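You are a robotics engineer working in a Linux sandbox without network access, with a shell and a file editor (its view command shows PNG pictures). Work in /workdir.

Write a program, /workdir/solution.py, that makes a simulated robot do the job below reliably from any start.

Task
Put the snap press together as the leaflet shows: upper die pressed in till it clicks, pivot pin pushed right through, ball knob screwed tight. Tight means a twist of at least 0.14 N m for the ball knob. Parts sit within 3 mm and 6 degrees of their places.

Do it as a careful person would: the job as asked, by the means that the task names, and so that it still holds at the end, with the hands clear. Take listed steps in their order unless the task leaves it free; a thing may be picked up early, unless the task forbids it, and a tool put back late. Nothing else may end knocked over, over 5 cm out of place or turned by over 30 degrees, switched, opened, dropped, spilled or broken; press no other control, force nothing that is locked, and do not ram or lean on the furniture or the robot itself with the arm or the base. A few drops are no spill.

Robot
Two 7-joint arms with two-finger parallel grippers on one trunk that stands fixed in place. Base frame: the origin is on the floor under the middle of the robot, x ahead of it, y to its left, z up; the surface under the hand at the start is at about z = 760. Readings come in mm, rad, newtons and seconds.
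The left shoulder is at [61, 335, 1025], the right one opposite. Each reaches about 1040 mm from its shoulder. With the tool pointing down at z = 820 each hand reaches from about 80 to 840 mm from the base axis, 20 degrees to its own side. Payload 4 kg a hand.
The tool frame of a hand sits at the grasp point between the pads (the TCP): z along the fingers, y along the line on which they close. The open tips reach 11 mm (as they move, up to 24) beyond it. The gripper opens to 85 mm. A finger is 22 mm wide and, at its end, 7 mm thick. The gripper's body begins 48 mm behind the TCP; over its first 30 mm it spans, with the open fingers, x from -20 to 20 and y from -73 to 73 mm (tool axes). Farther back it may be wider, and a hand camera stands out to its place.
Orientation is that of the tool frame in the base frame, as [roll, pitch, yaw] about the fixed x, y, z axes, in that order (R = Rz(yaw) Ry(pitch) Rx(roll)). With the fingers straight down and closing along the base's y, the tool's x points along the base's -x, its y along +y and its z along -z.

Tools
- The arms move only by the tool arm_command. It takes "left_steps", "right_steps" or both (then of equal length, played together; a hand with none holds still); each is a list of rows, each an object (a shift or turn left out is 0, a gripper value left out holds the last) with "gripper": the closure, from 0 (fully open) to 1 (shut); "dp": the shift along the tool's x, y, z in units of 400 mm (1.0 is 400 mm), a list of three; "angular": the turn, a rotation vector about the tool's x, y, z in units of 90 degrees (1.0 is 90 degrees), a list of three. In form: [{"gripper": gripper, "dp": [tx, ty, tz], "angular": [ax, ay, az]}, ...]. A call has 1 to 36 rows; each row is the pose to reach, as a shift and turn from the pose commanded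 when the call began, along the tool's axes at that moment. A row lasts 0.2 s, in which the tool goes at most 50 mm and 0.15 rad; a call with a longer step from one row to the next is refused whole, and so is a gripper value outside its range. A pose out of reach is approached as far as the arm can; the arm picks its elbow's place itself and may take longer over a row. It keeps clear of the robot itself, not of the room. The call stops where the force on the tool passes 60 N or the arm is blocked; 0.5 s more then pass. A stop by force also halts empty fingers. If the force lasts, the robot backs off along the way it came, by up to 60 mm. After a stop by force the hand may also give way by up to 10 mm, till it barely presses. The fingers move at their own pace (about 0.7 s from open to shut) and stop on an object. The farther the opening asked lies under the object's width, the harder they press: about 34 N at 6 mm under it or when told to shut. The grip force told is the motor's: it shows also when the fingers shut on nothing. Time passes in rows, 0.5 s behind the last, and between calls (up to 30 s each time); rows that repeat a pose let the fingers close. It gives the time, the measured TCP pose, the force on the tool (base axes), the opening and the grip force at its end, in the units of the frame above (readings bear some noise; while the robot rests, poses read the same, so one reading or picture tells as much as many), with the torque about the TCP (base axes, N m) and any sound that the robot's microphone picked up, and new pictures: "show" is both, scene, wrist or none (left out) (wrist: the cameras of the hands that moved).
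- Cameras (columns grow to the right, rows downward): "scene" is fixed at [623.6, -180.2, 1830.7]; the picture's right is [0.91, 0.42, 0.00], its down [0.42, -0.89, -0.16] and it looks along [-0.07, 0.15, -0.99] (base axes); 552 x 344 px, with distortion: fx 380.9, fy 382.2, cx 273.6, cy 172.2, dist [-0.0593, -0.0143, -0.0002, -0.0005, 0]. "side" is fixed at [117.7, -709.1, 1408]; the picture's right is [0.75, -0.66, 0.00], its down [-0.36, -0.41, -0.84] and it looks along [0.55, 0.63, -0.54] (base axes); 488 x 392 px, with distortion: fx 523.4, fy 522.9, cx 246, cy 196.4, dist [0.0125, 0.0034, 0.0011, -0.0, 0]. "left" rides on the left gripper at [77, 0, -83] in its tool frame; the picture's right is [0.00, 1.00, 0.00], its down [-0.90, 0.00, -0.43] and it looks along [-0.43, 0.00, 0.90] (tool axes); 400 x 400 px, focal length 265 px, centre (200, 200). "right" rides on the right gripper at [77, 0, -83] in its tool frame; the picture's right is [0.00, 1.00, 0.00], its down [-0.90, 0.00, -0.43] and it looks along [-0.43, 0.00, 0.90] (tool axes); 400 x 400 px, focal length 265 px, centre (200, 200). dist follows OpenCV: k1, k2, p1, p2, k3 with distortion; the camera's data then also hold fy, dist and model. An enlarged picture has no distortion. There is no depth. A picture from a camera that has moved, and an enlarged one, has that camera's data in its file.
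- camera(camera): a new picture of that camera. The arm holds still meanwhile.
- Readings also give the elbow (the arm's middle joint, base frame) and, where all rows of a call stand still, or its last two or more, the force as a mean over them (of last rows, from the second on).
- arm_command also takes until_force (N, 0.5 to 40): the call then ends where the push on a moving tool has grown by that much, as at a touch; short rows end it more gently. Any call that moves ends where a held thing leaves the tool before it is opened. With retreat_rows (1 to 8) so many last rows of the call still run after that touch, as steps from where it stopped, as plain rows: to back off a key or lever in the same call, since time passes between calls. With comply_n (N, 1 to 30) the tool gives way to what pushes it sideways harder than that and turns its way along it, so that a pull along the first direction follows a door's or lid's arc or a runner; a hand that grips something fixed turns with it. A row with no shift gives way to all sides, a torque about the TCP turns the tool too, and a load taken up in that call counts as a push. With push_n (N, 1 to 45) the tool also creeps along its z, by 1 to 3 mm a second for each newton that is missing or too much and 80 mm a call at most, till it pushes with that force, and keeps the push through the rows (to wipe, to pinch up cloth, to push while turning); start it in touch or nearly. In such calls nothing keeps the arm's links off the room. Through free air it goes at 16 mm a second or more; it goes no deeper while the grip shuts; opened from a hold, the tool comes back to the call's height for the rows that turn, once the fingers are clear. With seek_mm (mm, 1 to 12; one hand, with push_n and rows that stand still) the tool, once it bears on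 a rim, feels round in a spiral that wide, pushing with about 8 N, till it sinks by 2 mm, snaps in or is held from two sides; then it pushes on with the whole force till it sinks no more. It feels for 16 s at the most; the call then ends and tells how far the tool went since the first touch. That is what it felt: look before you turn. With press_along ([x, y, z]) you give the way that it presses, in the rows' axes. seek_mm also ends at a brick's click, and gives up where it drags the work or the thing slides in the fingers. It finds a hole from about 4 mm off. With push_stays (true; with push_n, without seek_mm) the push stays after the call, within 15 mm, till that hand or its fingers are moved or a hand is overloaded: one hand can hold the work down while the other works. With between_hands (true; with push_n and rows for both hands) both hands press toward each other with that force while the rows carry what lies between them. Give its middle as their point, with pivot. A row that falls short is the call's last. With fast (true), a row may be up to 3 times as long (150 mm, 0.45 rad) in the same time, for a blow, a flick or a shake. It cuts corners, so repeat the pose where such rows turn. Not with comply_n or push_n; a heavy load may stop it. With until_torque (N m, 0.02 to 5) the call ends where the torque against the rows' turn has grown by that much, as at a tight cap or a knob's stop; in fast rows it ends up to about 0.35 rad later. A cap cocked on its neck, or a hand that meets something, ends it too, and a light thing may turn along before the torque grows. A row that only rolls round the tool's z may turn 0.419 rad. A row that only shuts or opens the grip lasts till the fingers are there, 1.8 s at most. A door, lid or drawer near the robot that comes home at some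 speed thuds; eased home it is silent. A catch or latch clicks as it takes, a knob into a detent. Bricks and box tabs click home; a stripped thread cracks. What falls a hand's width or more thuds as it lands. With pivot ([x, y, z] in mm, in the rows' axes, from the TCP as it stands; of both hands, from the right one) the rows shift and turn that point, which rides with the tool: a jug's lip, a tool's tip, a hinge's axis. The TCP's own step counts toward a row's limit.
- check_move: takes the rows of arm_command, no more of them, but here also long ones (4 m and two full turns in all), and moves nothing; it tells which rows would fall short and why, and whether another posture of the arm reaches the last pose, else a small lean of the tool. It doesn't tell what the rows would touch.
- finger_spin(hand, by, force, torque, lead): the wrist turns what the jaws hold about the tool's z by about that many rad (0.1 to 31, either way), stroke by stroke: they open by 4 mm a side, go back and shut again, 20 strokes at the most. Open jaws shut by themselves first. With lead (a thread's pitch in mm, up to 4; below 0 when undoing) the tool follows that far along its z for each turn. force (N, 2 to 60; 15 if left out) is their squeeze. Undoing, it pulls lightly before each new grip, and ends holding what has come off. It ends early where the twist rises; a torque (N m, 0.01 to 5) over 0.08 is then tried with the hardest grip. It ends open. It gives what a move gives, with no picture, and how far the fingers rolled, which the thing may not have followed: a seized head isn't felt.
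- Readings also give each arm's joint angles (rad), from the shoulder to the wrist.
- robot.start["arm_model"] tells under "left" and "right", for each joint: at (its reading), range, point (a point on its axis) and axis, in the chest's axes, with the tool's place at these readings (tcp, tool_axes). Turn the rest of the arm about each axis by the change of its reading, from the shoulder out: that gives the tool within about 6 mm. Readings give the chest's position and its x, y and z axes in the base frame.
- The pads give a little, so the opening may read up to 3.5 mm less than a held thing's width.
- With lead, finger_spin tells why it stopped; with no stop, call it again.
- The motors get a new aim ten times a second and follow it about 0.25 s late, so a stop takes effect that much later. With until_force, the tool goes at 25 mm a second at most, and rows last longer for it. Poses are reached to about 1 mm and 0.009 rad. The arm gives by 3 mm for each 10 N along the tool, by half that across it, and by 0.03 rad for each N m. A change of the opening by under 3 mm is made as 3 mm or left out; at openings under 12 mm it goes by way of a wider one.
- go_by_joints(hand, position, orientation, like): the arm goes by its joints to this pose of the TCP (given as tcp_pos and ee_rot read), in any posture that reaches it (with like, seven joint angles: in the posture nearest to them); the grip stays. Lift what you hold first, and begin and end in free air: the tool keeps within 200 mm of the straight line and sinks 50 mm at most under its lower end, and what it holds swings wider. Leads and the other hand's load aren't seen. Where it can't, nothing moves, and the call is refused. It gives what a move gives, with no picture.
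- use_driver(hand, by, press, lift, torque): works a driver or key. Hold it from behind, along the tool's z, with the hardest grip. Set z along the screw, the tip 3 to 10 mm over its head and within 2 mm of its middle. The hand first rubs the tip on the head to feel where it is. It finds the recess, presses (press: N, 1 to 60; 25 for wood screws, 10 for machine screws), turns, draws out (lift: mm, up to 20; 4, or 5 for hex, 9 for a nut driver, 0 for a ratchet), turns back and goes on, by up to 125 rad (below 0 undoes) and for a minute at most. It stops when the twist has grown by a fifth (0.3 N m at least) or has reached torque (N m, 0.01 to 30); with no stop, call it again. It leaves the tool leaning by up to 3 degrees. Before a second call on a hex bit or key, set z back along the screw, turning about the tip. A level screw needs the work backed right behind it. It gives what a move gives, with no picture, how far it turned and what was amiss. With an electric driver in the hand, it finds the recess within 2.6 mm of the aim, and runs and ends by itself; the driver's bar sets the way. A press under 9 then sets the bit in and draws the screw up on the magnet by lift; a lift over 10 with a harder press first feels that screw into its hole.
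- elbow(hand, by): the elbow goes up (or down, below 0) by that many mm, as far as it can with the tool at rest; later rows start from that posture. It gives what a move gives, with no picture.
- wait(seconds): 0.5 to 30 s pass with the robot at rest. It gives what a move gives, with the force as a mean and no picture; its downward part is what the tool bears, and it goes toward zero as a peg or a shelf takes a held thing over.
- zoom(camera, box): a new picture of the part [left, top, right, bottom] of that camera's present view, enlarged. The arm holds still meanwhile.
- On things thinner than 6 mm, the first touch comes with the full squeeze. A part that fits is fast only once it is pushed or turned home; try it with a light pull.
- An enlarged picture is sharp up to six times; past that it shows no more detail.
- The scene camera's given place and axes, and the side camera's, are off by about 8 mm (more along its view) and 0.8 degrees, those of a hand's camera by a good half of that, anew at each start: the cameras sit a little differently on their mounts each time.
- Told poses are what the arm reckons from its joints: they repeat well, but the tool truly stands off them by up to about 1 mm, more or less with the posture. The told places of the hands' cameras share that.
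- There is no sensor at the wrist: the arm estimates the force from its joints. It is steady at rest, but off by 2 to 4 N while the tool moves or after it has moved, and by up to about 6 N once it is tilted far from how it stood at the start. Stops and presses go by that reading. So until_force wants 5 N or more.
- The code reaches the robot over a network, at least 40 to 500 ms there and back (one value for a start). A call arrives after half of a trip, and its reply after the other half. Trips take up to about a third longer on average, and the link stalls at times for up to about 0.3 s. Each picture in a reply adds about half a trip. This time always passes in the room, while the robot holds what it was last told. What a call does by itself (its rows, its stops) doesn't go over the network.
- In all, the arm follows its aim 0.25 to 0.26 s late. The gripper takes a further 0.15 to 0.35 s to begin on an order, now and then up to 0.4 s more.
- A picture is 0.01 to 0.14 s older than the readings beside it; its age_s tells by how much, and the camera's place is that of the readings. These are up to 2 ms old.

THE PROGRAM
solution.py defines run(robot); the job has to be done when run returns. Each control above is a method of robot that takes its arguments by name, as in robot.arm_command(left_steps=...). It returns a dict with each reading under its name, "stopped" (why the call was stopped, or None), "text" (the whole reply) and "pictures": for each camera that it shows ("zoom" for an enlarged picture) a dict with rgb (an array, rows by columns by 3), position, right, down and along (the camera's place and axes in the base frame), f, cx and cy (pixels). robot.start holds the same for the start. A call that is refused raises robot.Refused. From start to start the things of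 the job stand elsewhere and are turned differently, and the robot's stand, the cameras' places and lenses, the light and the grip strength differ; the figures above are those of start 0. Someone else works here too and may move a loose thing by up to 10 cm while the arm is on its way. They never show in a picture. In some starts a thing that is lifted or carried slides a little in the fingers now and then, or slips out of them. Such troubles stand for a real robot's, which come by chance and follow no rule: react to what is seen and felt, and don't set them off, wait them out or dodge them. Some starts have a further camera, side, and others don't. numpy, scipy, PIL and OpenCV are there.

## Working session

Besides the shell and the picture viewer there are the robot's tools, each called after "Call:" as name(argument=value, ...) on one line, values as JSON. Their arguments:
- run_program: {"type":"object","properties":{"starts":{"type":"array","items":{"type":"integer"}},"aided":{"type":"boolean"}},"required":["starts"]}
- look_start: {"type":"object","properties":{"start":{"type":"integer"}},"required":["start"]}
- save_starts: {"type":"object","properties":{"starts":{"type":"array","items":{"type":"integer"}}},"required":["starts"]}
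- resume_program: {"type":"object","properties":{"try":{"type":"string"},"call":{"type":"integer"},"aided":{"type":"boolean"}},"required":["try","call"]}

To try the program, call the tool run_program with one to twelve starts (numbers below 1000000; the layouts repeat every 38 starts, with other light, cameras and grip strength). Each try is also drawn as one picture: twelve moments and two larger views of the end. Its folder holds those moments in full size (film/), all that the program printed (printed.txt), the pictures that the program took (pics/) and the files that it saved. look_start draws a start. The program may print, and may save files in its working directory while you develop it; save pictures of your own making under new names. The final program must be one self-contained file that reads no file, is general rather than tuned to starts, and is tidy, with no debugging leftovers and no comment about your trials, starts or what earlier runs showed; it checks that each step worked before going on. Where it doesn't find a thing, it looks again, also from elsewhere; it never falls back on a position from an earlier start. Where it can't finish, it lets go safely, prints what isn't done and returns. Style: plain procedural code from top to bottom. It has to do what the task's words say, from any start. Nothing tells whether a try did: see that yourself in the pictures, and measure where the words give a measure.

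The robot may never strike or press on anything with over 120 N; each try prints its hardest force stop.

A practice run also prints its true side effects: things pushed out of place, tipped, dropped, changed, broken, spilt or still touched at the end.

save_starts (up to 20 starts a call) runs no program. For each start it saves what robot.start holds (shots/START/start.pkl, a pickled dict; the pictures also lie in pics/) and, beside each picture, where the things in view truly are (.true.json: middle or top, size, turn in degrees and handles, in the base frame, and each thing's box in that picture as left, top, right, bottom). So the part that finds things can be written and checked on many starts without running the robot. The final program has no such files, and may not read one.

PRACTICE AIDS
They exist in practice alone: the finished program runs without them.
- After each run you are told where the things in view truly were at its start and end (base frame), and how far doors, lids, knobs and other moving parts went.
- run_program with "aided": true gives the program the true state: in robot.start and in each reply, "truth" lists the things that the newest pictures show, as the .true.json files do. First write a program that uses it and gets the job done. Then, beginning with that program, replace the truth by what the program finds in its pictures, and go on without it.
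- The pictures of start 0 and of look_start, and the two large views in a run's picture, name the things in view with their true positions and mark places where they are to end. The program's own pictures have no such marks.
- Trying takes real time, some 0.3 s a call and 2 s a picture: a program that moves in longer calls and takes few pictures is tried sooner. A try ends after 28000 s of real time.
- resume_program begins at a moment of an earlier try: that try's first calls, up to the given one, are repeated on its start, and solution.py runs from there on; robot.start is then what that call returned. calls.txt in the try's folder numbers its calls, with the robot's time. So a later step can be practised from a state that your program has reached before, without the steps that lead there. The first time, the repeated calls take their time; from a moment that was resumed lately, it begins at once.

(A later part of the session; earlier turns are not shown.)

```bash
cd /workdir/dev; cat p3a_take.py p3b_see.py
```

```text
# ---------------------------------------------------------------- taking pictures

WORK_AREA = grid(np.arange(300, 851, 50), np.arange(-400, 401, 50), TABLE)


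def told_pose(picture):
    pose = shift(*picture["position"])
    pose[:3, :3] = Rotation.from_matrix(np.array([picture[key] for key in ("right", "down", "along")]).T).as_matrix()
    return pose


def whole_robot():
    centres, radii = zip(*(body_balls(hand, posture(hand), hand_balls(opening(hand))) for hand in HANDS))
    return np.c_[np.concatenate(centres, 1)[0], np.concatenate(radii)]


def enlarged(camera, box):
    picture = call("zoom", camera=camera, box=[float(edge) for edge in box])["pictures"]["zoom"]
    return {"camera": camera, "told": told_pose(picture), "f": picture["f"], "rgb": picture["rgb"],
            "centre": np.array([picture["cx"], picture["cy"]]), "robot": whole_robot(), "nudge": np.eye(4)}


def eye_of(view):
    return view["told"] @ eyes[view["camera"]] @ view["nudge"]


def pixels(view, points):
    local = placed(inv(eye_of(view)), points)
    return view["centre"] - 0.5 + view["f"] * local[..., :2] / np.maximum(local[..., 2:], 1)


def shoot(hand, points, margin):
    """A picture by the hand's camera that just takes in these points."""
    local = placed(inv(tool(hand) @ CAMERA @ eyes[hand]), points)
    spots = 200 + 265 * local[:, :2] / np.maximum(local[:, 2:], 1)
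    half = np.clip(np.ptp(spots, axis=0).max() / 2 + 265 * margin / max(local[:, 2].mean(), 1), 34, 200)
    middle = np.clip((spots.min(0) + spots.max(0)) / 2, half, 400 - half)
    return enlarged(hand, np.r_[middle - half, middle + half])


def ball_shade(eye, points, balls):
    """How far the line from the eye to each point stays off each ball."""
    rays, centres = points - eye, balls[:, :3] - eye
    lengths = norm(rays, axis=-1, keepdims=True)
    along = rays / lengths @ centres.T
    nearest = np.clip(along, 0, lengths)
    return np.sqrt(np.maximum((centres ** 2).sum(1) - 2 * nearest * along + nearest ** 2, 0)) - balls[:, 3]


def solid_shade(eye, points, piece, skip):
    """Whether a solid hides each point from the eye, not counting the last skip mm."""
    rays = unit(eye - points)
    room, closing = piece["reach"] - 0.15 - points @ piece["normals"].T, rays @ piece["normals"].T
    crossing = room / np.where(abs(closing) < 1e-9, 1e-9, closing)
    enter = np.where(closing <= -1e-9, crossing, skip).max(1)
    leave = np.where(closing > -1e-9, crossing, norm(eye - points, axis=1, keepdims=True)).min(1)
    return leave > enter


def hidden(eye, points, poses, skip, own=None):
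    """Whether any solid but their own hides each of the points from the eye."""
    pieces = [(pose, piece) for name, pose in poses.items() for piece in SHAPES[name]["solids"] if piece is not own]
    balls = np.array([np.r_[(pose @ piece["middle"])[:3], piece["radius"]] for pose, piece in pieces]).reshape(-1, 4)
    shaded = np.zeros(len(points), bool)
    for (pose, piece), near in zip(pieces, (ball_shade(eye, points, balls) < 0).T):
        near = near & ~shaded
        if near.any():
            shaded[near] = solid_shade(placed(inv(pose), [eye])[0], placed(inv(pose), points[near]), piece, skip)
    return shaded


def park(hand):
    """Take the hand out of the other's way and out of the scene camera's view."""
    eye = told_pose(link["pictures"]["scene"])[:3, 3]
    spots = np.array([shift(x, SIDE[hand] * y, z) @ turn("z", angle) @ DOWN
                      for x, y, z in ((340, 480, 1100), (220, 600, 1050), (330, 650, 1020)) for angle in range(0, 360, 60)])
    angles = best_postures(hand, spots[:, None], scene(), robot_balls(hand))[0]
    centres, radii = body_balls(hand, angles, tool_balls(hand))
    shade = [np.mean(ball_shade(eye, WORK_AREA, np.c_[balls, radii]).min(1) < 10) for balls in centres]
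    if norm(spots[:, :3, 3] - tool(hand)[:3, 3], axis=1).min() > 20:
        go_to_best(hand, spots, 30 * np.array(shade))
    arms[hand].setdefault("parked", posture(hand))


def overview(zoom=3):
    """The scene camera's picture of the work area, put together from enlarged ones."""
    whole = call("camera", camera="scene")["pictures"]["scene"]
    height, width = whole["rgb"].shape[:2]
    size = (width * zoom, height * zoom)
    view = {"camera": "scene", "told": told_pose(whole), "f": whole["f"] * zoom, "robot": whole_robot(),
            "centre": np.array([whole["cx"], whole["cy"]]) * zoom, "nudge": np.eye(4)}

    def lens(f, centre):
        return np.array([[f, 0, centre[0] - 0.5], [0, f, centre[1] - 0.5], [0, 0, 1]])

    wide = lens(whole["f"], (whole["cx"], whole["cy"]))
    wide[1, 1] = whole.get("fy", whole["f"])
    maps = cv2.initUndistortRectifyMap(wide, np.array(whole.get("dist", np.zeros(5))), None,
                                       lens(view["f"], view["centre"]), size, cv2.CV_32FC1)
    rgb = cv2.remap(whole["rgb"], *maps, cv2.INTER_CUBIC).astype(np.float32)
    tiles = np.floor(pixels(view, WORK_AREA) / (width, height)).astype(int)
    for column, row in itertools.product(range(zoom), repeat=2):
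        if (tiles == (column, row)).all(1).sum() > 2:
            part = enlarged("scene", np.array([column * width, row * height, (column + 1) * width, (row + 1) * height]) / zoom)
            warp = lens(view["f"], view["centre"]) @ (inv(view["told"]) @ part["told"])[:3, :3] @ inv(lens(part["f"], part["centre"]))
            sharp = cv2.warpPerspective(part["rgb"], warp, size, borderMode=cv2.BORDER_REPLICATE).astype(np.float32)
            inside = cv2.warpPerspective(np.ones((height, width), np.uint8), warp, size, flags=cv2.INTER_NEAREST) > 0
            rgb[inside] = sharp[inside] * np.median((rgb[inside] + 1) / (sharp[inside] + 1), axis=0)
    view["rgb"] = rgb.clip(0, 255).astype(np.uint8)
    return view


def go_and_look(hand, points, distances, slopes=(35, 50, 65, 80), unlike=(), prefer=None):
    """Bring the hand's camera where it sees these points, from another side than the views in unlike."""
    points = np.asarray(points, float)
    middle = points.mean(0)
    cameras = np.array([shift(*middle) @ turn("z", side) @ turn("y", 90 + slope) @ turn("z", roll - 90) @ shift(z=-distance)
                        for side in range(0, 360, 20) for slope in slopes for distance in distances
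                        for roll in (0, 90, 180, 270)])
    poses = cameras @ inv(CAMERA)
    poses = poses[all_postures(hand, poses)[3]]
    other = OTHER[hand]
    centres, radii = body_balls(other, posture(other), hand_balls(opening(other)))
    spots, index = np.unique((poses @ CAMERA)[:, :3, 3].round(1), axis=0, return_inverse=True)
    extra = np.zeros(len(spots))
    for k, eye in enumerate(spots):
        extra[k] = 6 * np.mean(hidden(eye, points, scene(), 25) | (ball_shade(eye, points, np.c_[centres[0], radii]).min(1) < 0))
        for view in unlike:
            apart = degrees_between(unit(middle - eye), unit(middle - eye_of(view)[:3, 3]))
            extra[k] += 4 * max(0, 1 - min(apart, 180 - apart) / 55)
        if prefer is not None:
            extra[k] += prefer(unit(middle - eye))
    return len(poses) > 0 and go_to_best(hand, poses, extra[index.ravel()])


def corners(name, pose):
    return placed(pose, np.vstack([grid(*zip(piece["low"], piece["high"])) for piece in SHAPES[name]["solids"]]))


# ---------------------------------------------------------------- finding things by colour

def laid(name, tilt, lift=0.0):
    """The thing tilted so, with its middle over the origin and its lowest point at lift."""
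    points = placed(tilt, np.vstack([piece["points"] for piece in SHAPES[name]["solids"]]))
    low, high = points.min(0), points.max(0)
    return shift(*-(low + high)[:2] / 2, TABLE + lift - low[2]) @ tilt


LEVEL, FLAT = np.eye(4), turn("y", 90)
# For each thing: its colour, and the ways it can rest as (tilt, height, headings to try, how unusual that is).
LOOKS = {
    "leaflet": ("print", [(LEVEL, 0, 60, 0)]),
    "frame": ("green", [(LEVEL, 1.6, 48, 0)]),
    "knob": ("red", [(LEVEL, 26, 1, 0), (LEVEL, 0, 1, 0.05)]),
    "lower die": ("brass", [(LEVEL, 10.5, 1, 0), (LEVEL, 0, 1, 0.02), (DOWN, 0, 1, 0.1), (FLAT, 0, 12, 0.1)]),
    "lever": ("steel", [(LEVEL, 8.2, 90, 0), (LEVEL, 0, 90, 0), (turn("x", 90), 0, 90, 0), (turn("x", -90), 0, 90, 0)]),
    "ram": ("steel", [(turn("z", angle), 6, 1, 0) for angle in (0, 22.5, 45, 67.5)] + [(DOWN, 0, 1, 0.2), (turn("y", 84), 0, 36, 0.1)]),
    "spring": ("dark", [(LEVEL, 0, 1, 0), (FLAT, 0, 12, 0.1)]),
    "pin": ("grey", [(FLAT, 8.7, 36, 0), (turn("y", 82), 0, 36, 0.05), (DOWN, 0, 1, 0.3)]),
    "upper die": ("grey", [(LEVEL, 0, 1, 0), (FLAT, 0, 12, 0.1)]),
}


def ramp(value, low, high):
    return np.clip((value - low) / (high - low), 0, 1)


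def colours(view):
    """How far each pixel has each colour, judged against the table's wood."""
    if "colours" not in view:
        logs = np.log(cv2.GaussianBlur(view["rgb"].astype(np.float32), (0, 0), 0.8) + 4)
        tones = np.dstack([logs[..., 0] - logs[..., 1], logs[..., 1] - logs[..., 2], logs[..., 1]])
        sample, wood = tones[::4, ::4].reshape(-1, 3), np.array([0.22, 0.22, 4.9])
        for _ in range(4):
            like = norm((sample - wood) / (0.12, 0.14, 0.8), axis=1) < 1
            wood = np.median(sample[like], axis=0) if like.mean() > 0.03 else wood
        a, b, light = cv2.split(tones - wood.astype(np.float32))
        green = np.minimum(ramp(b - a, 0.1, 0.25), ramp(-a, 0.06, 0.14))
        steel = np.minimum(ramp(-a - b, 0.18, 0.34), 1 - green)
        dark = ramp(-light, 0.35, 0.8) * ramp(-a - b, -0.25, 0) * (1 - green)
        near_green = ramp(cv2.blur(green, (len(green) // 6,) * 2), 0, 0.02)
        view["colours"] = {
            "green": green, "steel": steel * ramp(light, -0.9, -0.45), "dark": dark, "grey": np.maximum(steel, dark), "red": ramp(a, 0.35, 0.6),
            "brass": ramp(b - a, 0.3, 0.55) * ramp(light, -1.3, -0.8) * ramp(a, -0.3, -0.22),
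            "print": np.maximum(steel, green) * near_green,
            "wood": ramp(light, -0.75, -0.45) * ramp(a + b, -0.34, -0.2) * ramp(-abs(a), -0.25, -0.15)}
    return view["colours"]


def draw(size, outlines):
    mask = np.zeros(size, np.uint8)
    for spots in outlines:
        cv2.fillConvexPoly(mask, cv2.convexHull((spots.clip(-9999, 9999) * 16).astype(np.int32)), 1, shift=4)
    return mask


def grown(mask, by):
    return cv2.distanceTransform(1 - mask, cv2.DIST_L2, 3) <= by


def plan_view(view, picture, middle, reach, z, step):
    """A picture laid out on the level plane at z: rows run along y, columns along x."""
    count = 2 * int(reach / step) + 1
    offsets = (np.arange(count) - count // 2) * step
    spots = pixels(view, np.dstack(np.broadcast_arrays(middle[0] + offsets, middle[1] + offsets[:, None], z)))
    return cv2.remap(picture.astype(np.float32), spots.astype(np.float32), None, cv2.INTER_LINEAR, borderValue=0.4)


def stencil(name, pose, eye, z, step, size):
    """Where the thing would show its colour from the eye, and a band all round it, on the plane at z."""
    def shadow(points):
        return ((eye + (points - eye) * ((z - eye[2]) / (points[:, 2:] - eye[2])))[:, :2]) / step + size // 2

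    solids = [placed(pose, piece["points"]) for piece in SHAPES[name]["solids"]]
    whole = draw((size, size), [shadow(points) for points in solids])
    core = whole
    if LOOKS[name][0] == "steel":
        core = draw((size, size), [shadow(points[points[:, 2] > points[:, 2].mean() + 0.1]) for points in solids])
    return core / core.sum(), (band := grown(whole, 9 / step) & ~grown(whole, 2 / step)) / band.sum()


def table_top(view):
    """Where a wide view shows the table, but for large things of paper or cloth on it."""
    light = cv2.GaussianBlur(np.log(view["rgb"][..., 1] + np.float32(4)), (0, 0), 1.5)
    even = (np.hypot(*np.gradient(light)) < 0.025) & (colours(view)["wood"] > 0.5)
    labels = cv2.connectedComponents(cv2.erode(even.astype(np.uint8), np.ones((3, 3))))[1]
    largest = 1 + np.bincount(labels.ravel(), np.exp(4 * light.ravel()), 2)[1:].argmax()
    pixel = (eye_of(view)[2, 3] - TABLE) / view["f"]
    large = grown((~grown((colours(view)["grey"] < 0.5).astype(np.uint8), 28 / pixel)).astype(np.uint8), 45 / pixel)
    return grown(draw(light.shape, [np.argwhere(labels == largest)[:, ::-1].reshape(-1, 2)]), 12 / pixel) & ~large


def uncovered(view, others):
    """Where the view shows none of these things, given as (name, pose)."""
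    return ~grown(draw(view["rgb"].shape[:2], [pixels(view, placed(pose, piece["points"])) for name, pose in others
                                               for piece in SHAPES[name]["solids"] if name in LOOKS]), 4)


def candidates(name, view, middle, reach, free):
    """The likeliest (score, pose) for each way that the thing may rest within reach of middle."""
    colour, rests = LOOKS[name]
    own, against = colours(view)[colour] * free, colours(view)[colour] * np.where(free, 1, 0.4)
    eye = eye_of(view)[:3, 3] - (*middle[:2], 0)
    found = []
    for tilt, lift, headings, unusual in rests:
        rest = laid(name, tilt, lift)
        points = placed(rest, np.vstack([piece["points"] for piece in SHAPES[name]["solids"]]))
        z = np.quantile(points[:, 2], 1 if colour == "steel" else 0.5)
        radius = norm(points[:, :2], axis=1).max() + np.ptp(points[:, 2]) * norm(eye[:2]) / (eye[2] - points[:, 2].max()) + 12
        step = max(1, (reach + radius) / 300, np.ptp(points, axis=0).min() / 30)
        plans = [plan_view(view, picture, middle, reach + radius, z, step) for picture in (own, against)]
        best = []
        for angle in np.arange(headings) * 360 / headings:
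            pose = turn("z", angle) @ rest
            core, band = stencil(name, pose, eye, z, step, 2 * int(radius / step) + 1)
            scores = (cv2.matchTemplate(plans[0], core.astype(np.float32), cv2.TM_CCORR)
                      - cv2.matchTemplate(plans[1], band.astype(np.float32), cv2.TM_CCORR))
            _, score, _, spot = cv2.minMaxLoc(scores)
            best.append((score - unusual, shift(*(middle[:2] + (np.array(spot) - len(scores) // 2) * step)) @ pose))
        first = int(np.argmax([score for score, _ in best]))
        opposite = [best[(first + headings // 2 + k) % headings] for k in (-1, 0, 1)]
        found += [best[first], max(opposite, key=lambda entry: entry[0])][:headings]
    return sorted(found, key=lambda entry: -entry[0])


# ---------------------------------------------------------------- fitting shapes to edges

def twist(change):
    pose = spin(np.radians(change[3:]))
    pose[:3, 3] = change[:3]
    return pose


def middle_of(name, pose):
    points = corners(name, np.eye(4))
    return placed(pose, [(points.min(0) + points.max(0)) / 2])[0]


def outline(name, poses, view, spacing=5):
    """Points on those edges of the thing that this view should show, and the edges' directions there."""
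    pose, eye = poses[name], eye_of(view)[:3, 3]
    loops = []
    for piece in SHAPES[name]["solids"]:
        points = placed(pose, piece["points"])
        loops.append((points[cv2.convexHull(pixels(view, points).astype(np.float32), returnPoints=False)[:, 0]], piece))
    for line, facing in SHAPES[name]["lines"]:
        points = placed(pose, line)
        if unit(eye - points[0]) @ pose[:3, :3] @ facing > 0.15:
            loops.append((points, None))
    points, ways = [], []
    for loop, own in loops:
        sides = np.roll(loop, -1, 0) - loop
        lengths = norm(pixels(view, loop + sides) - pixels(view, loop), axis=1).clip(1e-6, 2000)
        at = np.interp(np.arange(spacing / 2, lengths.sum(), spacing), np.r_[0, lengths.cumsum()], np.arange(len(loop) + 1))
        side = at.astype(int)
        spots = loop[side] + (at % 1)[:, None] * sides[side]
        seen = (abs(pixels(view, spots) / view["rgb"].shape[1::-1] - 0.5) < 0.485).all(1)
        for piece in SHAPES[name]["solids"]:
            if own is not None and piece is not own:
                seen[seen] = (placed(inv(pose), spots[seen]) @ piece["normals"].T - piece["reach"]).max(1) > 0.3
        seen[seen] = ~hidden(eye, spots[seen], poses, 1.5, own)
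        points.append(spots[seen])
        ways.append(unit(sides[side][seen]))
    points, ways = np.vstack(points), np.vstack(ways)
    balls = view["robot"][norm(view["robot"][:, :3] - eye, axis=1) > view["robot"][:, 3] + 12]
    seen = ball_shade(eye, points, balls).min(1) > 1
    return points[seen], ways[seen]


def across(view, points, ways):
    """The edges' places in the picture, their normals there, and the size of a pixel at them."""
    spots = pixels(view, points)
    normals = unit((pixels(view, points + 0.1 * ways) - spots)[:, ::-1] * (1, -1))
    return spots, normals, placed(inv(eye_of(view)), points)[:, 2] / view["f"]


def edge_maps(view):
    """The picture's tones, its grain, and for eight directions the distance to the next edge and the next strong one."""
    if "edges" not in view:
        tones = cv2.GaussianBlur(np.sqrt(view["rgb"].astype(np.float32) * 255), (0, 0), 0.8)
        dx, dy = (cv2.Sobel(tones, cv2.CV_32F, *order) for order in ((1, 0), (0, 1)))
        angle = np.arctan2(2 * (dx * dy).sum(2), (dx * dx - dy * dy).sum(2)) / 2
        size = np.sqrt((dx * dx + dy * dy).sum(2))
        grain = max(float(np.median(size)), 4.0)
        edges = cv2.Canny(*((size * f(angle)).astype(np.int16) for f in (np.cos, np.sin)), 2.2 * grain, 3.5 * grain, L2gradient=True) > 0
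        gaps = [[cv2.distanceTransform(1 - (kept & (np.cos(2 * angle - k * np.pi / 4) > 0.68)).astype(np.uint8), cv2.DIST_L2, 3)
                 for k in range(8)] for kept in (edges, edges & (size > 7 * grain))]
        view["edges"] = tones, grain / 8, np.array(gaps)
    return view["edges"]


def edge_gaps(view, spots, normals):
    gaps = edge_maps(view)[2]
    kinds = np.round(np.arctan2(normals[:, 1], normals[:, 0]) * 8 / np.pi).astype(int) % 8
    spots = np.clip(spots + 0.5, 0, np.array(gaps.shape[:1:-1]) - 1).astype(int)
    return gaps[:, kinds, spots[..., 1], spots[..., 0]]


def nearest_edges(view, spots, normals, reach):
    """How far along its normal the edge next to each spot lies, and how clear that edge is."""
    tones, grain, _ = edge_maps(view)
    steps = np.arange(-reach - 1, reach + 1.01, 0.5)
    rays = spots[:, None] + steps[:, None] * normals[:, None]
    profile = sum(cv2.remap(tones, (rays + side * normals[:, None, ::-1] * (1, -1)).astype(np.float32), None,
                            cv2.INTER_CUBIC, borderMode=cv2.BORDER_REPLICATE) for side in (-1.5, 0, 1.5)) / 3
    slope = norm(profile[:, 2:] - profile[:, :-2], axis=2)
    before, at, after = slope[:, :-2], slope[:, 1:-1], slope[:, 2:]
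    peaks = at * (at >= before) * (at >= after)
    best = np.arange(len(spots)), (peaks * np.exp(-(steps[2:-2] / reach) ** 2)).argmax(1)
    fine = (before - after)[best] / (2 * (before - 2 * at + after)[best] - 1e-9)
    return steps[2:-2][best[1]] + 0.5 * fine.clip(-1, 1), ramp(peaks[best], 1.2 * grain, 4 * grain)


def support(name, poses, view):
    """The share of the thing's outline that the view bears out, and the length of that outline in mm."""
    points, ways = outline(name, poses, view)
    if len(points) < 8:
        return 0.0, 0.0
    spots, normals, sizes = across(view, points, ways)
    return float(np.mean(edge_gaps(view, spots, normals)[0] < 1 + 0.4 / sizes)), 5 * sizes.sum()


def snap(name, poses, views, axes, spread):
    """The pose, within about the spread along and about the axes, whose outline best meets the edges."""
    seen = []
    for view in views:
        points, ways = outline(name, poses, view, 8)
        if len(points):
            spots, normals, sizes = across(view, points, ways)
            rates = [pixels(view, placed(axes @ twist(change) @ inv(axes), points)) - spots for change in np.eye(6)]
            seen.append((view, spots, normals, sizes, np.reshape(rates, (6, -1))))
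    if not seen:
        return poses[name]
    tries = np.r_[np.zeros((1, 6)), chance.normal(0, 1, (1500, 6))]
    for blur, scatter in ((2.0, 0.45), (1.4, 0.25), (1.0, 0.12), (0.7, 0.06), (0.5, 0)):
        meets = [np.exp(-0.5 * (edge_gaps(view, spots + (tries * spread @ rates).reshape(len(tries), -1, 2), normals)
                                / np.maximum(blur / sizes, 1)) ** 2).mean(0) for view, spots, normals, sizes, rates in seen]
        best = tries[np.argsort(0.004 * (tries ** 2).sum(1) - np.hstack(meets).mean(1))[:30]]
        tries = np.r_[best, np.repeat(best, 20, 0) + chance.normal(0, scatter, (600, 6))]
    return axes @ twist(best[0] * spread) @ inv(axes) @ poses[name]


def fit(views, poses, free, reaches=(2.5, 1.5, 0.8, 0.6), calibrate=False):
    """Refine the poses of the free things (name -> axes, spread, expected pose), and the views' cameras."""
    poses = dict(poses)
    cameras = [views[0]["camera"]] if calibrate else []
    spreads = np.concatenate([spread for _, spread, _ in free.values()] + [NUDGE] * len(views) + [MOUNTING] * calibrate)

    def amount(pose):
        return np.r_[pose[:3, 3], np.degrees(rotation_of(pose))]

    def rates(axes, points, normals):
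        local = normals @ axes[:3, :3]
        return np.c_[local, np.radians(np.cross(placed(inv(axes), points), local))]

    for reach in reaches:
        rows, errors, weights = [np.zeros((0, len(spreads)))], [[]], [[]]
        for (k, (name, (axes, _, _))), (v, view) in itertools.product(enumerate(free.items()), enumerate(views)):
            points, ways = outline(name, poses, view)
            if len(points) > 3:
                spots, normals, sizes = across(view, points, ways)
                offsets, clear = nearest_edges(view, spots, normals, max(2, round(reach / np.median(sizes))))
                eye = eye_of(view)
                normals = np.c_[normals, -(normals * (spots + 0.5 - view["centre"])).sum(1) / view["f"]] @ eye[:3, :3].T
                row = np.zeros((len(points), len(spreads) // 6, 6))
                row[:, k] = rates(axes, points, normals)
                row[:, len(free) + v] = -rates(eye, points, normals)
                if calibrate:
                    row[:, -1] = row[:, len(free) + v]
                rows.append(row.reshape(len(points), -1))
                errors.append(offsets * sizes)
                weights.append(clear / (0.3 + sizes) ** 2)
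        rows, errors, weights = np.vstack(rows), np.concatenate(errors), np.concatenate(weights)
        present = np.concatenate([amount(inv(axes) @ poses[name] @ inv(expected) @ axes) for name, (axes, _, expected) in free.items()]
                                 + [amount(view["nudge"]) for view in views] + [amount(eyes[camera]) for camera in cameras])
        change = np.zeros(len(spreads))
        for _ in range(8):
            weighted = rows.T * (weights / (1 + ((errors - rows @ change) / (0.3 * reach)) ** 2))
            change = np.linalg.solve(weighted @ rows + np.diag(spreads ** -2.0), weighted @ errors - present / spreads ** 2)
        moves = iter([twist(part) for part in change.reshape(-1, 6)])
        for name, (axes, _, _) in free.items():
            poses[name] = axes @ next(moves) @ inv(axes) @ poses[name]
        for view in views:
            view["nudge"] = view["nudge"] @ next(moves)
        for camera in cameras:
            eyes[camera] = eyes[camera] @ next(moves)
    return poses


NUDGE = np.array([0.6, 0.6, 0.6, 0.1, 0.1, 0.1])
MOUNTING = np.array([5, 5, 7, 0.5, 0.5, 0.5])
STANDING = np.array([6, 6, 0.5, 0.1, 0.1, 6])
LYING = np.array([4, 4, 4, 4, 4, 8])
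ASKEW = np.array([4, 4, 5, 0.7, 0.7, 0.5])


def refined(name, pose, views, known, spread):
    """The thing's pose from a rough one."""
    axes = shift(*middle_of(name, pose)) @ turn("z", heading(pose))
    squares = placed(inv(axes), corners(name, pose)) ** 2
    radii = np.sqrt((squares.sum(1, keepdims=True) - squares).max(0))
    spread = np.r_[spread[:3], np.minimum(spread[3:], np.degrees(6 / radii))]
    poses = {**known, name: pose}
    for part in (1, 0.6, 0.3):
        poses[name] = snap(name, poses, views, axes, spread * part)
    return fit(views, poses, {name: (axes, spread, pose)})[name]


def recognise(name, views, middle, reach, known, guesses=()):
    """The thing's pose within reach of middle and how well the newest view bears it out, or None."""
    best, most = None, 0
    known = {other: pose for other, pose in known.items() if other != name}
    found = candidates(name, views[-1], middle, reach, uncovered(views[-1], known.items()))
    likely = [(score, rough) for score, rough in found[:5] if score > max(0.15, found[0][0] - 0.3)]
    for score, rough in likely + [(max(found[0][0] - 0.1, 0), guess) for guess in guesses]:
        spread = STANDING if rough[2, 2] > 0.999 and name != "lever" else LYING
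        copies = [dict(view) for view in views]
        pose = refined(name, rough, copies, known, spread)
        shares, lengths = np.array([support(name, {**known, name: pose}, view) for view in copies]).T
        merit = ((shares - 0.4) * lengths).sum() * (score + 0.5)
        if merit > most:
            best, most = (pose, shares[-1]), merit
    return best


def find_holders(view):
    """Add the rack and the cradle, which are told by the parts that rest in them."""
    if "pin" in things and things["pin"][2, 3] > TABLE + 13:
        things["cradle"] = shift(*things["pin"][:2, 3], TABLE) @ turn("z", heading(things["pin"] @ FLAT)) @ shift(x=21)
    racks = [shift(*things[name][:2, 3], TABLE) @ turn("z", angle) @ shift(x=45)
             for name, height in (("ram", 6), ("knob", 26)) if name in things and abs(things[name][2, 3] - TABLE - height) < 3
             for angle in range(0, 360, 6)]
    if racks:
        def merit(rack):
            holes = placed(rack, grid((-45, 0, 45), 0, 0))[:, :2]
            parts = [things[name][:2, 3] for name in ("ram", "knob", "lower die") if name in things]
            return ramp(cdist(holes, parts).min(1), 15, 0).sum() + support("rack", {**things, "rack": rack}, view)[0]
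        things["rack"] = refined("rack", max(racks, key=merit), [dict(view)], things, STANDING / 2)


def calibrate(views):
    """Correct a camera's mounting from its views of the frame; gives the frame's pose."""
    return fit(views, things, {"frame": (things["frame"], STANDING * (5, 5, 0.3, 0.3, 0.3, 1), things["frame"])},
               (1.5, 1, 1, 0.8, 0.6), calibrate=True)["frame"]


def align(view, poses, rough, spread):
    """Nudge the view's camera so that the frame, which shows at about the rough pose, shows in its place."""
    seen = refined("frame", rough, [view], poses if rough is poses["frame"] else {}, spread)
    view["nudge"] = view["nudge"] @ inv(eye_of(view)) @ poses["frame"] @ inv(seen) @ eye_of(view)
    return support("frame", poses, view)[0] > 0.55


def sight_frame(view):
    """Find the frame in a view whose camera may be far off, and align the view with it; gives whether that worked."""
    found = recognise("frame", [view], middle_of("frame", things["frame"]), 45, {})
    return found is not None and align(view, things, found[0], ASKEW)
```

```bash
cd /workdir/dev; cat p3c_find.py p4_plan.py
```

```text
# ---------------------------------------------------------------- finding and measuring the parts

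# How far a pose may be off, in mm along and degrees about its axes.
FIRM = np.array([1.5, 1.5, 0.3, 0.1, 0.1, 0.4])
GRIPPED = np.array([3, 0.8, 3, 2, 7, 2])
SEATED = np.array([1.5, 1.5, 2.5, 1.5, 1.5, 1.5])
HINGED = np.array([1.5, 1.2, 0.6, 0.5, 0.5, 1.2])
CLOSE_UP = {"distances": (190, 260), "slopes": (12, 25, 40, 60)}


def spot(name, view, ruled_out=()):
    """The thing's likeliest pose in a wide view, or None."""
    if "top" not in view:
        view["top"] = table_top(view)
    known = {other: pose for other, pose in scene([name]).items() if name != "frame" or other not in fitted}
    free = uncovered(view, [*known.items(), *((name, pose) for pose in ruled_out)]) & (view["top"] | (name == "leaflet"))
    rough = candidates(name, view, np.array([650, 0]), 450, free)[0][1]
    found = recognise(name, [view], middle_of(name, rough), 60 if name in ("leaflet", "frame") else 15, known)
    return found and found[0]


def survey(view, names):
    """Place these things, and their holders, by the scene camera's view."""
    for name in names:
        things.pop(name, None)
    for name in names:
        if (pose := spot(name, view)) is not None:
            things[name] = pose
    find_holders(view)


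def loose_parts():
    return [name for name in LOOKS if name in SEATS and name not in fitted and name not in [part[0] for part in held.values()]]


def look(points, margin, views=(), distances=(220, 290), slopes=(40, 55, 70, 85), hands=HANDS):
    """A view of the points from another side than the given views, by a hand that can get there, or None."""
    for hand in sorted(hands, key=lambda hand: (hand in held, norm(arms[hand]["shoulder"] - points.mean(0)))):
        if len(hands) > 1:
            park(OTHER[hand])
        if go_and_look(hand, points, distances, slopes, views):
            return shoot(hand, points, margin)
    return None


def sweep():
    """Views of the whole work area by the hands' cameras."""
    for y, x in itertools.product((0, -300, 300), (440, 720)):
        if view := look(grid((x - 20, x + 20), (y - 20, y + 20), TABLE), 190, (), (430, 500), (62, 75, 88)):
            yield view


def clear_overview():
    for hand in HANDS:
        park(hand)
    return overview()


def find_frame(whole):
    """Place the frame by the scene camera's view or, failing that, by the hands' cameras."""
    for view in itertools.chain([whole], sweep()):
        pose = spot("frame", view)
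        if pose is not None and support("frame", {"frame": pose}, view)[0] > 0.45:
            things["frame"] = pose
            return
    raise Setback("the frame was not found")


def calibrate_hand(hand):
    """Correct the told place of the hand's camera by views of the frame from afar and from near."""
    tried, sights = [], []
    for _ in range(6):
        if len(sights) < 3 and (view := look(corners("frame", things["frame"])[::5], 5, tried, (300, 380), (35, 50, 65, 80), [hand])):
            tried.append(view)
            sights += [view] * sight_frame(view)
    if not sights:
        raise Setback(f"the {hand} camera doesn't see the frame")
    things["frame"] = calibrate(sights)
    for _ in range(2):
        head = placed(things["frame"], grid((-20, 60), (-20, 20), (115, 165)))
        view = look(head, 50, sights[3:], (150, 190), (20, 35, 50, 65), [hand])
        if view and align(view, things, things["frame"], ASKEW / 2):
            sights.append(view)
    things["frame"] = calibrate(sights)
    park(hand)


def get_bearings():
    """Find the frame and all round it, and use the frame to correct the cameras' told places."""
    whole = clear_overview()
    survey(whole, list(LOOKS))
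    if "frame" not in things or support("frame", things, whole)[0] < 0.45:
        find_frame(whole)
    for hand in HANDS:
        calibrate_hand(hand)
    if sight_frame(whole):
        eyes["scene"], whole["nudge"] = eyes["scene"] @ whole["nudge"], LEVEL
    survey(whole, ["leaflet"] + loose_parts())
    link["places"] = np.array([middle_of(name, things[name]) for name in things if name != "leaflet"])


def examine(name, pose, reach):
    """Look for the part near this pose from two sides; if it is there, note its pose and those of its neighbours."""
    views = []
    for margin, within in ((55, reach), (45, 12)):
        views += filter(None, [look(corners(name, pose), margin, views)])
        found = views and recognise(name, views, middle_of(name, pose), within, scene(), [pose])
        if not found or found[1] < 0.45:
            return False
        pose = found[0]
    things[name] = pose
    for other in loose_parts():
        if other in things and other not in (name, "lever") and norm(things[other][:2, 3] - pose[:2, 3]) < 60:
            things[other] = refined(other, things[other], views, scene([other]), STANDING / 3)
    return True


def locate(name):
    """Find the part: where it was last seen, else by the scene camera, else by the hands' cameras."""
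    if name in things and examine(name, things[name], 18):
        return
    whole, ruled_out = clear_overview(), []
    survey(whole, loose_parts())
    things.pop(name, None)
    for view in itertools.chain([whole] * 3, sweep()):
        if (pose := spot(name, view, ruled_out)) is not None:
            things[name] = pose
            if examine(name, pose, 40):
                return
            ruled_out.append(things.pop(name))
    raise Setback(f"the {name} was not found")


def borne_out(name, poses, views):
    """The share of the thing's outline that the views bear out together, and the length of that outline."""
    shares, lengths = np.array([support(name, poses, view) for view in views]).T
    return shares @ lengths / (lengths.sum() + 5), lengths.sum()


def measure(name, expected, axes, spread, views):
    """The pose of a part near the press, found together with the frame's, or None if it isn't about there."""
    poses = {**scene(), name: expected}
    free = {"frame": (things["frame"], FIRM, things["frame"])}
    if name == "knob" and "lever" in fitted:
        free["lever"] = poses["lever"], HINGED, poses["lever"]
    for base, (origin, play, _) in free.items():
        poses[base] = snap(base, poses, views, origin, 1.3 * play)
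    for view in views:
        share, length = support("frame", poses, view)
        if share < 0.65 and length > 80:
            align(view, poses, poses["frame"], ASKEW * (0.5, 0.5, 0.4, 0.3, 0.3, 0.4))
    poses = fit(views, poses, free, (1.5, 1))
    share, length = borne_out("frame", poses, views)
    if share < 0.42 and length > 200:
        raise Setback("the frame isn't where it was")
    for wider in (1, 2.5):
        poses[name] = expected
        for part in (1, 0.6, 0.3):
            poses[name] = snap(name, poses, views, axes, spread * wider * part)
        poses = fit(views, poses, {**free, name: (axes, spread * wider, expected)}, (1.5, 1, 0.7, 0.5))
        if borne_out(name, poses, views)[0] > 0.65 - wider / 20:
            things["frame"] = poses["frame"]
            if "lever" in free:
                fitted["lever"] = inv(poses["frame"]) @ poses["lever"]
            return poses[name]
    return None


def measure_held(hand, views):
    """Correct the held part's pose in the hand by these views; gives whether they show it."""
    name, carried, width = held[hand]
    pose = measure(name, tool(hand) @ carried, tool(hand) @ shift(z=tip(width) - 7), GRIPPED, views)
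    if pose is not None:
        held[hand] = name, inv(tool(hand)) @ pose, width
    return pose is not None


def as_told(view, pose):
    """A pose found with this view, as the arm that took the view reckons it."""
    return view["told"] @ eyes[view["camera"]] @ inv(eye_of(view)) @ pose


def last_look(hand, name):
    """The part's pose as this hand reckons it, seen just before the hand goes for it."""
    view = shoot(hand, corners(name, scene()[name]), 20)
    pose = refined(name, scene()[name], [view], scene([name]), FIRM * (1, 1, 1.5, 1, 1, 2))
    if support(name, {**scene(), name: pose}, view)[0] < 0.4:
        raise Setback(f"the {name} is no longer where it was")
    return as_told(view, pose)


# ---------------------------------------------------------------- grips and plans

SPARE = 8.5                # how much wider than a part the jaws are opened
BACK = shift(z=-55)        # from a grip to where the hand comes from and goes to
HANDOVER = 6.0             # cost of passing a part to the other hand


def slanted(slope, low, width):
    """The tool pose that has the z axis between its pads, with their lowest corner at low."""
    rise = 11 * np.cos(np.radians(slope)) + 6.5 * np.sin(np.radians(slope))
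    return shift(z=low + rise) @ turn("y", 90 + slope) @ turn("z", 180) @ shift(z=6.5 - tip(width))


def grips(width, zone, slopes, low, base=LEVEL, sides=(0,), cost=0.0):
    """Ways to hold a part where it has this width. Two hands can hold different zones at once."""
    return [{"pose": base @ turn("z", side) @ slanted(slope, low, width) @ turn("z", flip), "width": width, "zone": zone,
             "cost": cost + 0.2 * rank} for rank, slope in enumerate(slopes) for side in sides for flip in (0, 180)]


GRIPS = {
    "lower die": grips(23.8, "body", (28, 36, 20, 44, 0, 60, 90), 16.5) + grips(9.4, "shank", (0,), -10, cost=1),
    "spring": grips(31.2, "top", (90, 70, 50, 30), 13) + grips(31.2, "top", (0,), 5, cost=1),
    "ram": grips(33, "head", (75, 90, 60, 45), 80.5, sides=range(0, 90, 15)) + grips(33, "head", (0,), 80.5, sides=range(0, 90, 15), cost=1)
    + grips(15.8, "shank", (0, 30), 32, cost=1),
    "upper die": grips(22, "body", (8, 15, 0), -9) + grips(8, "stem", (90, 80), 17),
    "lever": [grip for x, cost in ((-95, 0), (-55, 1)) for grip in
              grips(11.6, x, (90, 70, 50), -4, shift(x=x), (0, 180), cost)
              + [grip for roll in (90, -90) for grip in grips(21.5, x, (90, 70), -3.5, shift(x=x) @ turn("x", roll), (0, 180), 1)]],
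    "pin": grips(17.9, "head", (0, 30, 60, 90), 1.5) + grips(7.7, "shaft", (0,), -40, cost=1),
    "knob": [grip for slope in (90, 75, 60, 45, 30) for grip in grips(35.6, slope, (slope,), 8.5, cost=(90 - slope) / 90)],
}
TURNS = {name: np.array([turn("z", angle) for angle in range(0, 360, {"lever": 360, "ram": 90, "lower die": 4}.get(name, 15))]) for name in SEATS}

# For each part: the way it goes in, in the frame's axes, and how far before its seat it is held
# to be measured, is just clear of the rim, is surely past the rim, and is let go.
WAYS = {"lower die": ((0, 0, -1), 20, 17, 10.5, 0), "spring": ((0, 0, -1), 10, 6.5, 0.5, 0), "ram": ((0, 0, -1), 86, 49, 41, 0),
        "upper die": ((0, 0, 1), 15, 11.5, 4.5, 1.5), "lever": ((0, 0, -1), 31, 28, 21.5, 0), "pin": ((0, 1, 0), 44, 40, 32, 0),
        "knob": ((0, 0, -1), 18, 14.5, 8.5, 7.5)}
LIFTS = {"lower die": 19, "ram": 25, "lever": 20, "knob": 18}
# How far from its place a part may be measured and still count as put in.
LIMITS = {"lower die": 3, "spring": 3.3, "ram": 5, "upper die": 4, "lever": 1.5, "pin": 20, "knob": 11}


def before_seat(name, distance):
    """The part's pose so far before its seat."""
    seat = fitted["lever"] @ inv(SEATS["lever"]) @ SEATS[name] if name == "knob" and "lever" in fitted else SEATS[name]
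    return things["frame"] @ shift(*-np.multiply(WAYS[name][0], distance)) @ seat


def jaw_states(name, grip):
    """The tool's balls with open jaws, with shut ones, and with the part between them."""
    shut = hand_balls(grip["width"])
    return hand_balls(grip["width"] + SPARE), shut, np.r_[shut, part_balls(name, inv(grip["pose"]))]


def easiest(hand, grip, steps, obstacles, heavy=False):
    """Of the paths in steps, given as (poses, balls), the easiest one's cost, poses and first posture."""
    paths = np.stack([poses for poses, _ in steps], 1)
    others = robot_balls(hand, arms[OTHER[hand]]["parked"])
    cost, angles = rate_paths(hand, paths, [balls for _, balls in steps], obstacles, 0.5, others, heavy)
    return cost.min() + grip["cost"], paths[cost.argmin()], angles[cost.argmin()]


def plan_pick(hand, name, grip):
    """In along the fingers to the grip (the third pose), up out of its holder, and on upward or backward."""
    wide, shut, loaded = jaw_states(name, grip)
    at = np.tile(things[name] @ TURNS[name] @ grip["pose"], (2, 1, 1))
    lifted, upward = raised(at, LIFTS.get(name, 12)), (np.arange(len(at)) < len(at) / 2)[:, None, None]
    steps = [(at @ BACK, wide), (at @ shift(z=-25), wide), (at, np.r_[wide, shut]), (lifted, shut)]
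    steps += [(np.where(upward, raised(lifted, way), lifted @ shift(z=-way)), loaded) for way in (20, 40, 60)]
    return easiest(hand, grip, steps, scene([name]))


def plan_seat(hand, name, grip):
    """In along the fingers to where the part is measured (the third pose), on to its seat, and back along the fingers."""
    wide, shut, loaded = jaw_states(name, grip)
    _, wait, clear, _, end = WAYS[name]
    ready, entering, seated = (before_seat(name, distance) @ TURNS[name] @ grip["pose"] for distance in (wait, (clear + end) / 2, end))
    steps = [(ready @ BACK, loaded), (ready @ shift(z=-25), shut), (ready, shut), (entering, shut),
             (seated, np.r_[wide, shut]), (seated @ BACK, wide)]
    return easiest(hand, grip, steps, scene([name]), heavy=name == "upper die")


def plan_strokes(hand, grip):
    """In along the fingers to the knob on its stud (the second pose), and a quarter turn round with it."""
    wide = jaw_states("knob", grip)[0]
    arc = [shift(*before_seat("knob", 3)[:3, 3]) @ TURNS["knob"] @ turn("z", -angle) @ grip["pose"] for angle in (0, 30, 60, 90)]
    return easiest(hand, grip, [(poses, wide) for poses in (arc[0] @ BACK, *arc)], scene(["knob"]))


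def plan_touch(hand, spot, others):
    """Down the spot's z with shut fingertips till they are at the spot: cost, path and first posture."""
    tips = [shift(x=(11 * np.sin(np.radians(slope)) - 6.5 * np.cos(np.radians(slope))) * (slope < 90)) @ slanted(slope, 0, 0) @ turn("z", flip)
            for slope in (90, 70, 50, 35) for flip in (0, 180)]
    tips = np.array([turn("z", side) @ pose for pose in tips for side in range(0, 360, 15)])
    paths = np.stack([spot @ shift(z=40) @ tips, spot @ tips], 1)
    cost, angles = rate_paths(hand, paths, [hand_balls(0)] * 2, scene(), 1.5, others)
    return cost.min(), paths[cost.argmin()], angles[cost.argmin()]


def free_spots(count):
    """Random points on the table, among the places where the things stood."""
    return chance.dirichlet(np.full(len(link["places"]), 0.4), count) @ link["places"][:, :2]


def plan_rest(hand):
    """Down to a free spot with the held part lying as it can rest (the second pose), and back along the fingers."""
    name, carried, width = held[hand]
    grip = {"pose": inv(carried), "width": width, "cost": 0}
    wide, _, loaded = jaw_states(name, grip)
    tilts = [rest[0] @ twirl for rest in LOOKS[name][1] for twirl in TURNS[name][::max(1, len(TURNS[name]) // 12)]]
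    rests = np.array([laid(name, tilt, 0.5) @ grip["pose"] for tilt in tilts])
    drops = np.maximum(0, TABLE + 3 - (placed(rests, wide[:, :3])[..., 2] - wide[:, 3]).min(1))
    rests = [raised(rest, drop) for rest, drop in zip(rests, drops) if drop < drops.min() + 5]
    at = np.array([shift(*spot) @ turn("z", chance.uniform(0, 360)) @ rests[chance.integers(len(rests))] for spot in free_spots(2000)])
    lifted = {other: raised(pose, 100) for other, pose in scene().items()}
    gaps = room_gap(placed(raised(at, 100), loaded[:, :3]), loaded[:, 3], lifted)
    at = at[gaps >= min(25, np.quantile(gaps, 0.97))]
    return easiest(hand, grip, [(raised(at, 50), loaded), (at, wide), (at @ BACK, wide)], scene())


def onward_costs(name):
    """For each hand and grip, what it costs to get the part from there into the press."""
    costs = {hand: np.array([plan_seat(hand, name, grip)[0] for grip in GRIPS[name]]) for hand in HANDS}
    passing = np.array([[HANDOVER + a["cost"] if a["zone"] != b["zone"] else np.inf for b in GRIPS[name]] for a in GRIPS[name]])
    for hand in HANDS * 2:
        costs[hand] = np.minimum(costs[hand], (passing + costs[OTHER[hand]]).min(1))
    return costs


def plan_fetch(name, onward):
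    """The ways to pick the part up that lead on into the press, best first, as (cost, hand, grip, path, posture)."""
    plans = []
    for hand in HANDS:
        for grip, rest in zip(GRIPS[name], onward[hand]):
            if np.isfinite(rest):
                cost, path, angles = plan_pick(hand, name, grip)
                plans.append((cost + rest, hand, grip, path, angles))
    return sorted((plan for plan in plans if np.isfinite(plan[0])), key=lambda plan: plan[0])


def plan_takes(name, giving, width, onward):
    """Grips, as (cost, grip, pose), in which the other hand can take the part from this one."""
    def swept(pose, wide):
        return np.vstack([np.c_[placed(pose @ shift(z=-back), balls[:, :3]), balls[:, 3]]
                          for balls, back in ((hand_balls(wide), 0), (hand_balls(wide + SPARE), 0), (hand_balls(wide + SPARE), 20))])

    giver, takes = swept(giving, width), []
    for grip, cost in zip(GRIPS[name], onward):
        if np.isfinite(cost):
            poses, taker = TURNS[name] @ grip["pose"], swept(LEVEL, grip["width"])
            gaps = ball_gap(placed(poses, taker[:, :3]), taker[:, 3], giver, 8)
            takes += [(cost + (8 - gap) / 4, grip, pose) for gap, pose in zip(gaps, poses) if gap > 0.8]
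    return sorted(takes, key=lambda take: take[0])


def plan_meeting(hand, onward):
    """Where the hands can meet: the giver's pose and posture, and the taker's grip, pose in the part's axes and posture."""
    name, carried, width = held[hand]
    other, giving = OTHER[hand], inv(carried)
    takes = plan_takes(name, giving, width, onward[other])
    if not takes:
        return None
    count = 1500
    parts = np.array([shift(*spot, TABLE + chance.uniform(110, 260)) @ spin(vector) @ shift(*-middle_of(name, LEVEL))
                      for spot, vector in zip(free_spots(count), Rotation.random(count, random_state=1).as_rotvec())])
    picks = (chance.random(count) ** 2 * len(takes)).astype(int)
    gives, grabs = parts @ giving, parts @ np.array([takes[k][2] for k in picks])
    good = np.flatnonzero(all_postures(hand, gives)[3] & all_postures(other, grabs)[3] & (gives[:, 2, 2] < 0.3) & (grabs[:, 2, 2] < 0.3))
    give_cost, give_angles = rate_paths(hand, np.stack([gives, gives @ BACK], 1)[good], [tool_balls(hand)] * 2, scene(), 25,
                                        robot_balls(hand, arms[other]["parked"]))
    grab_paths = np.stack([grabs @ BACK, grabs], 1)[good]
    cost = give_cost + rate_paths(other, grab_paths, [hand_balls(40)] * 2, scene(), 25, robot_balls(other, arms[hand]["parked"]))[0]
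    cost += [takes[k][0] for k in picks[good]] + (parts[good, 2, 3] - TABLE) / 150
    for k in np.argsort(cost)[:20]:
        angles, strain = best_postures(other, grab_paths[k:k + 1], scene(), robot_balls(other, give_angles[k]))
        if np.isfinite(cost[k] + strain[0]):
            return gives[good[k]], give_angles[k], *takes[picks[good[k]]][1:], angles[0]
    return None
```

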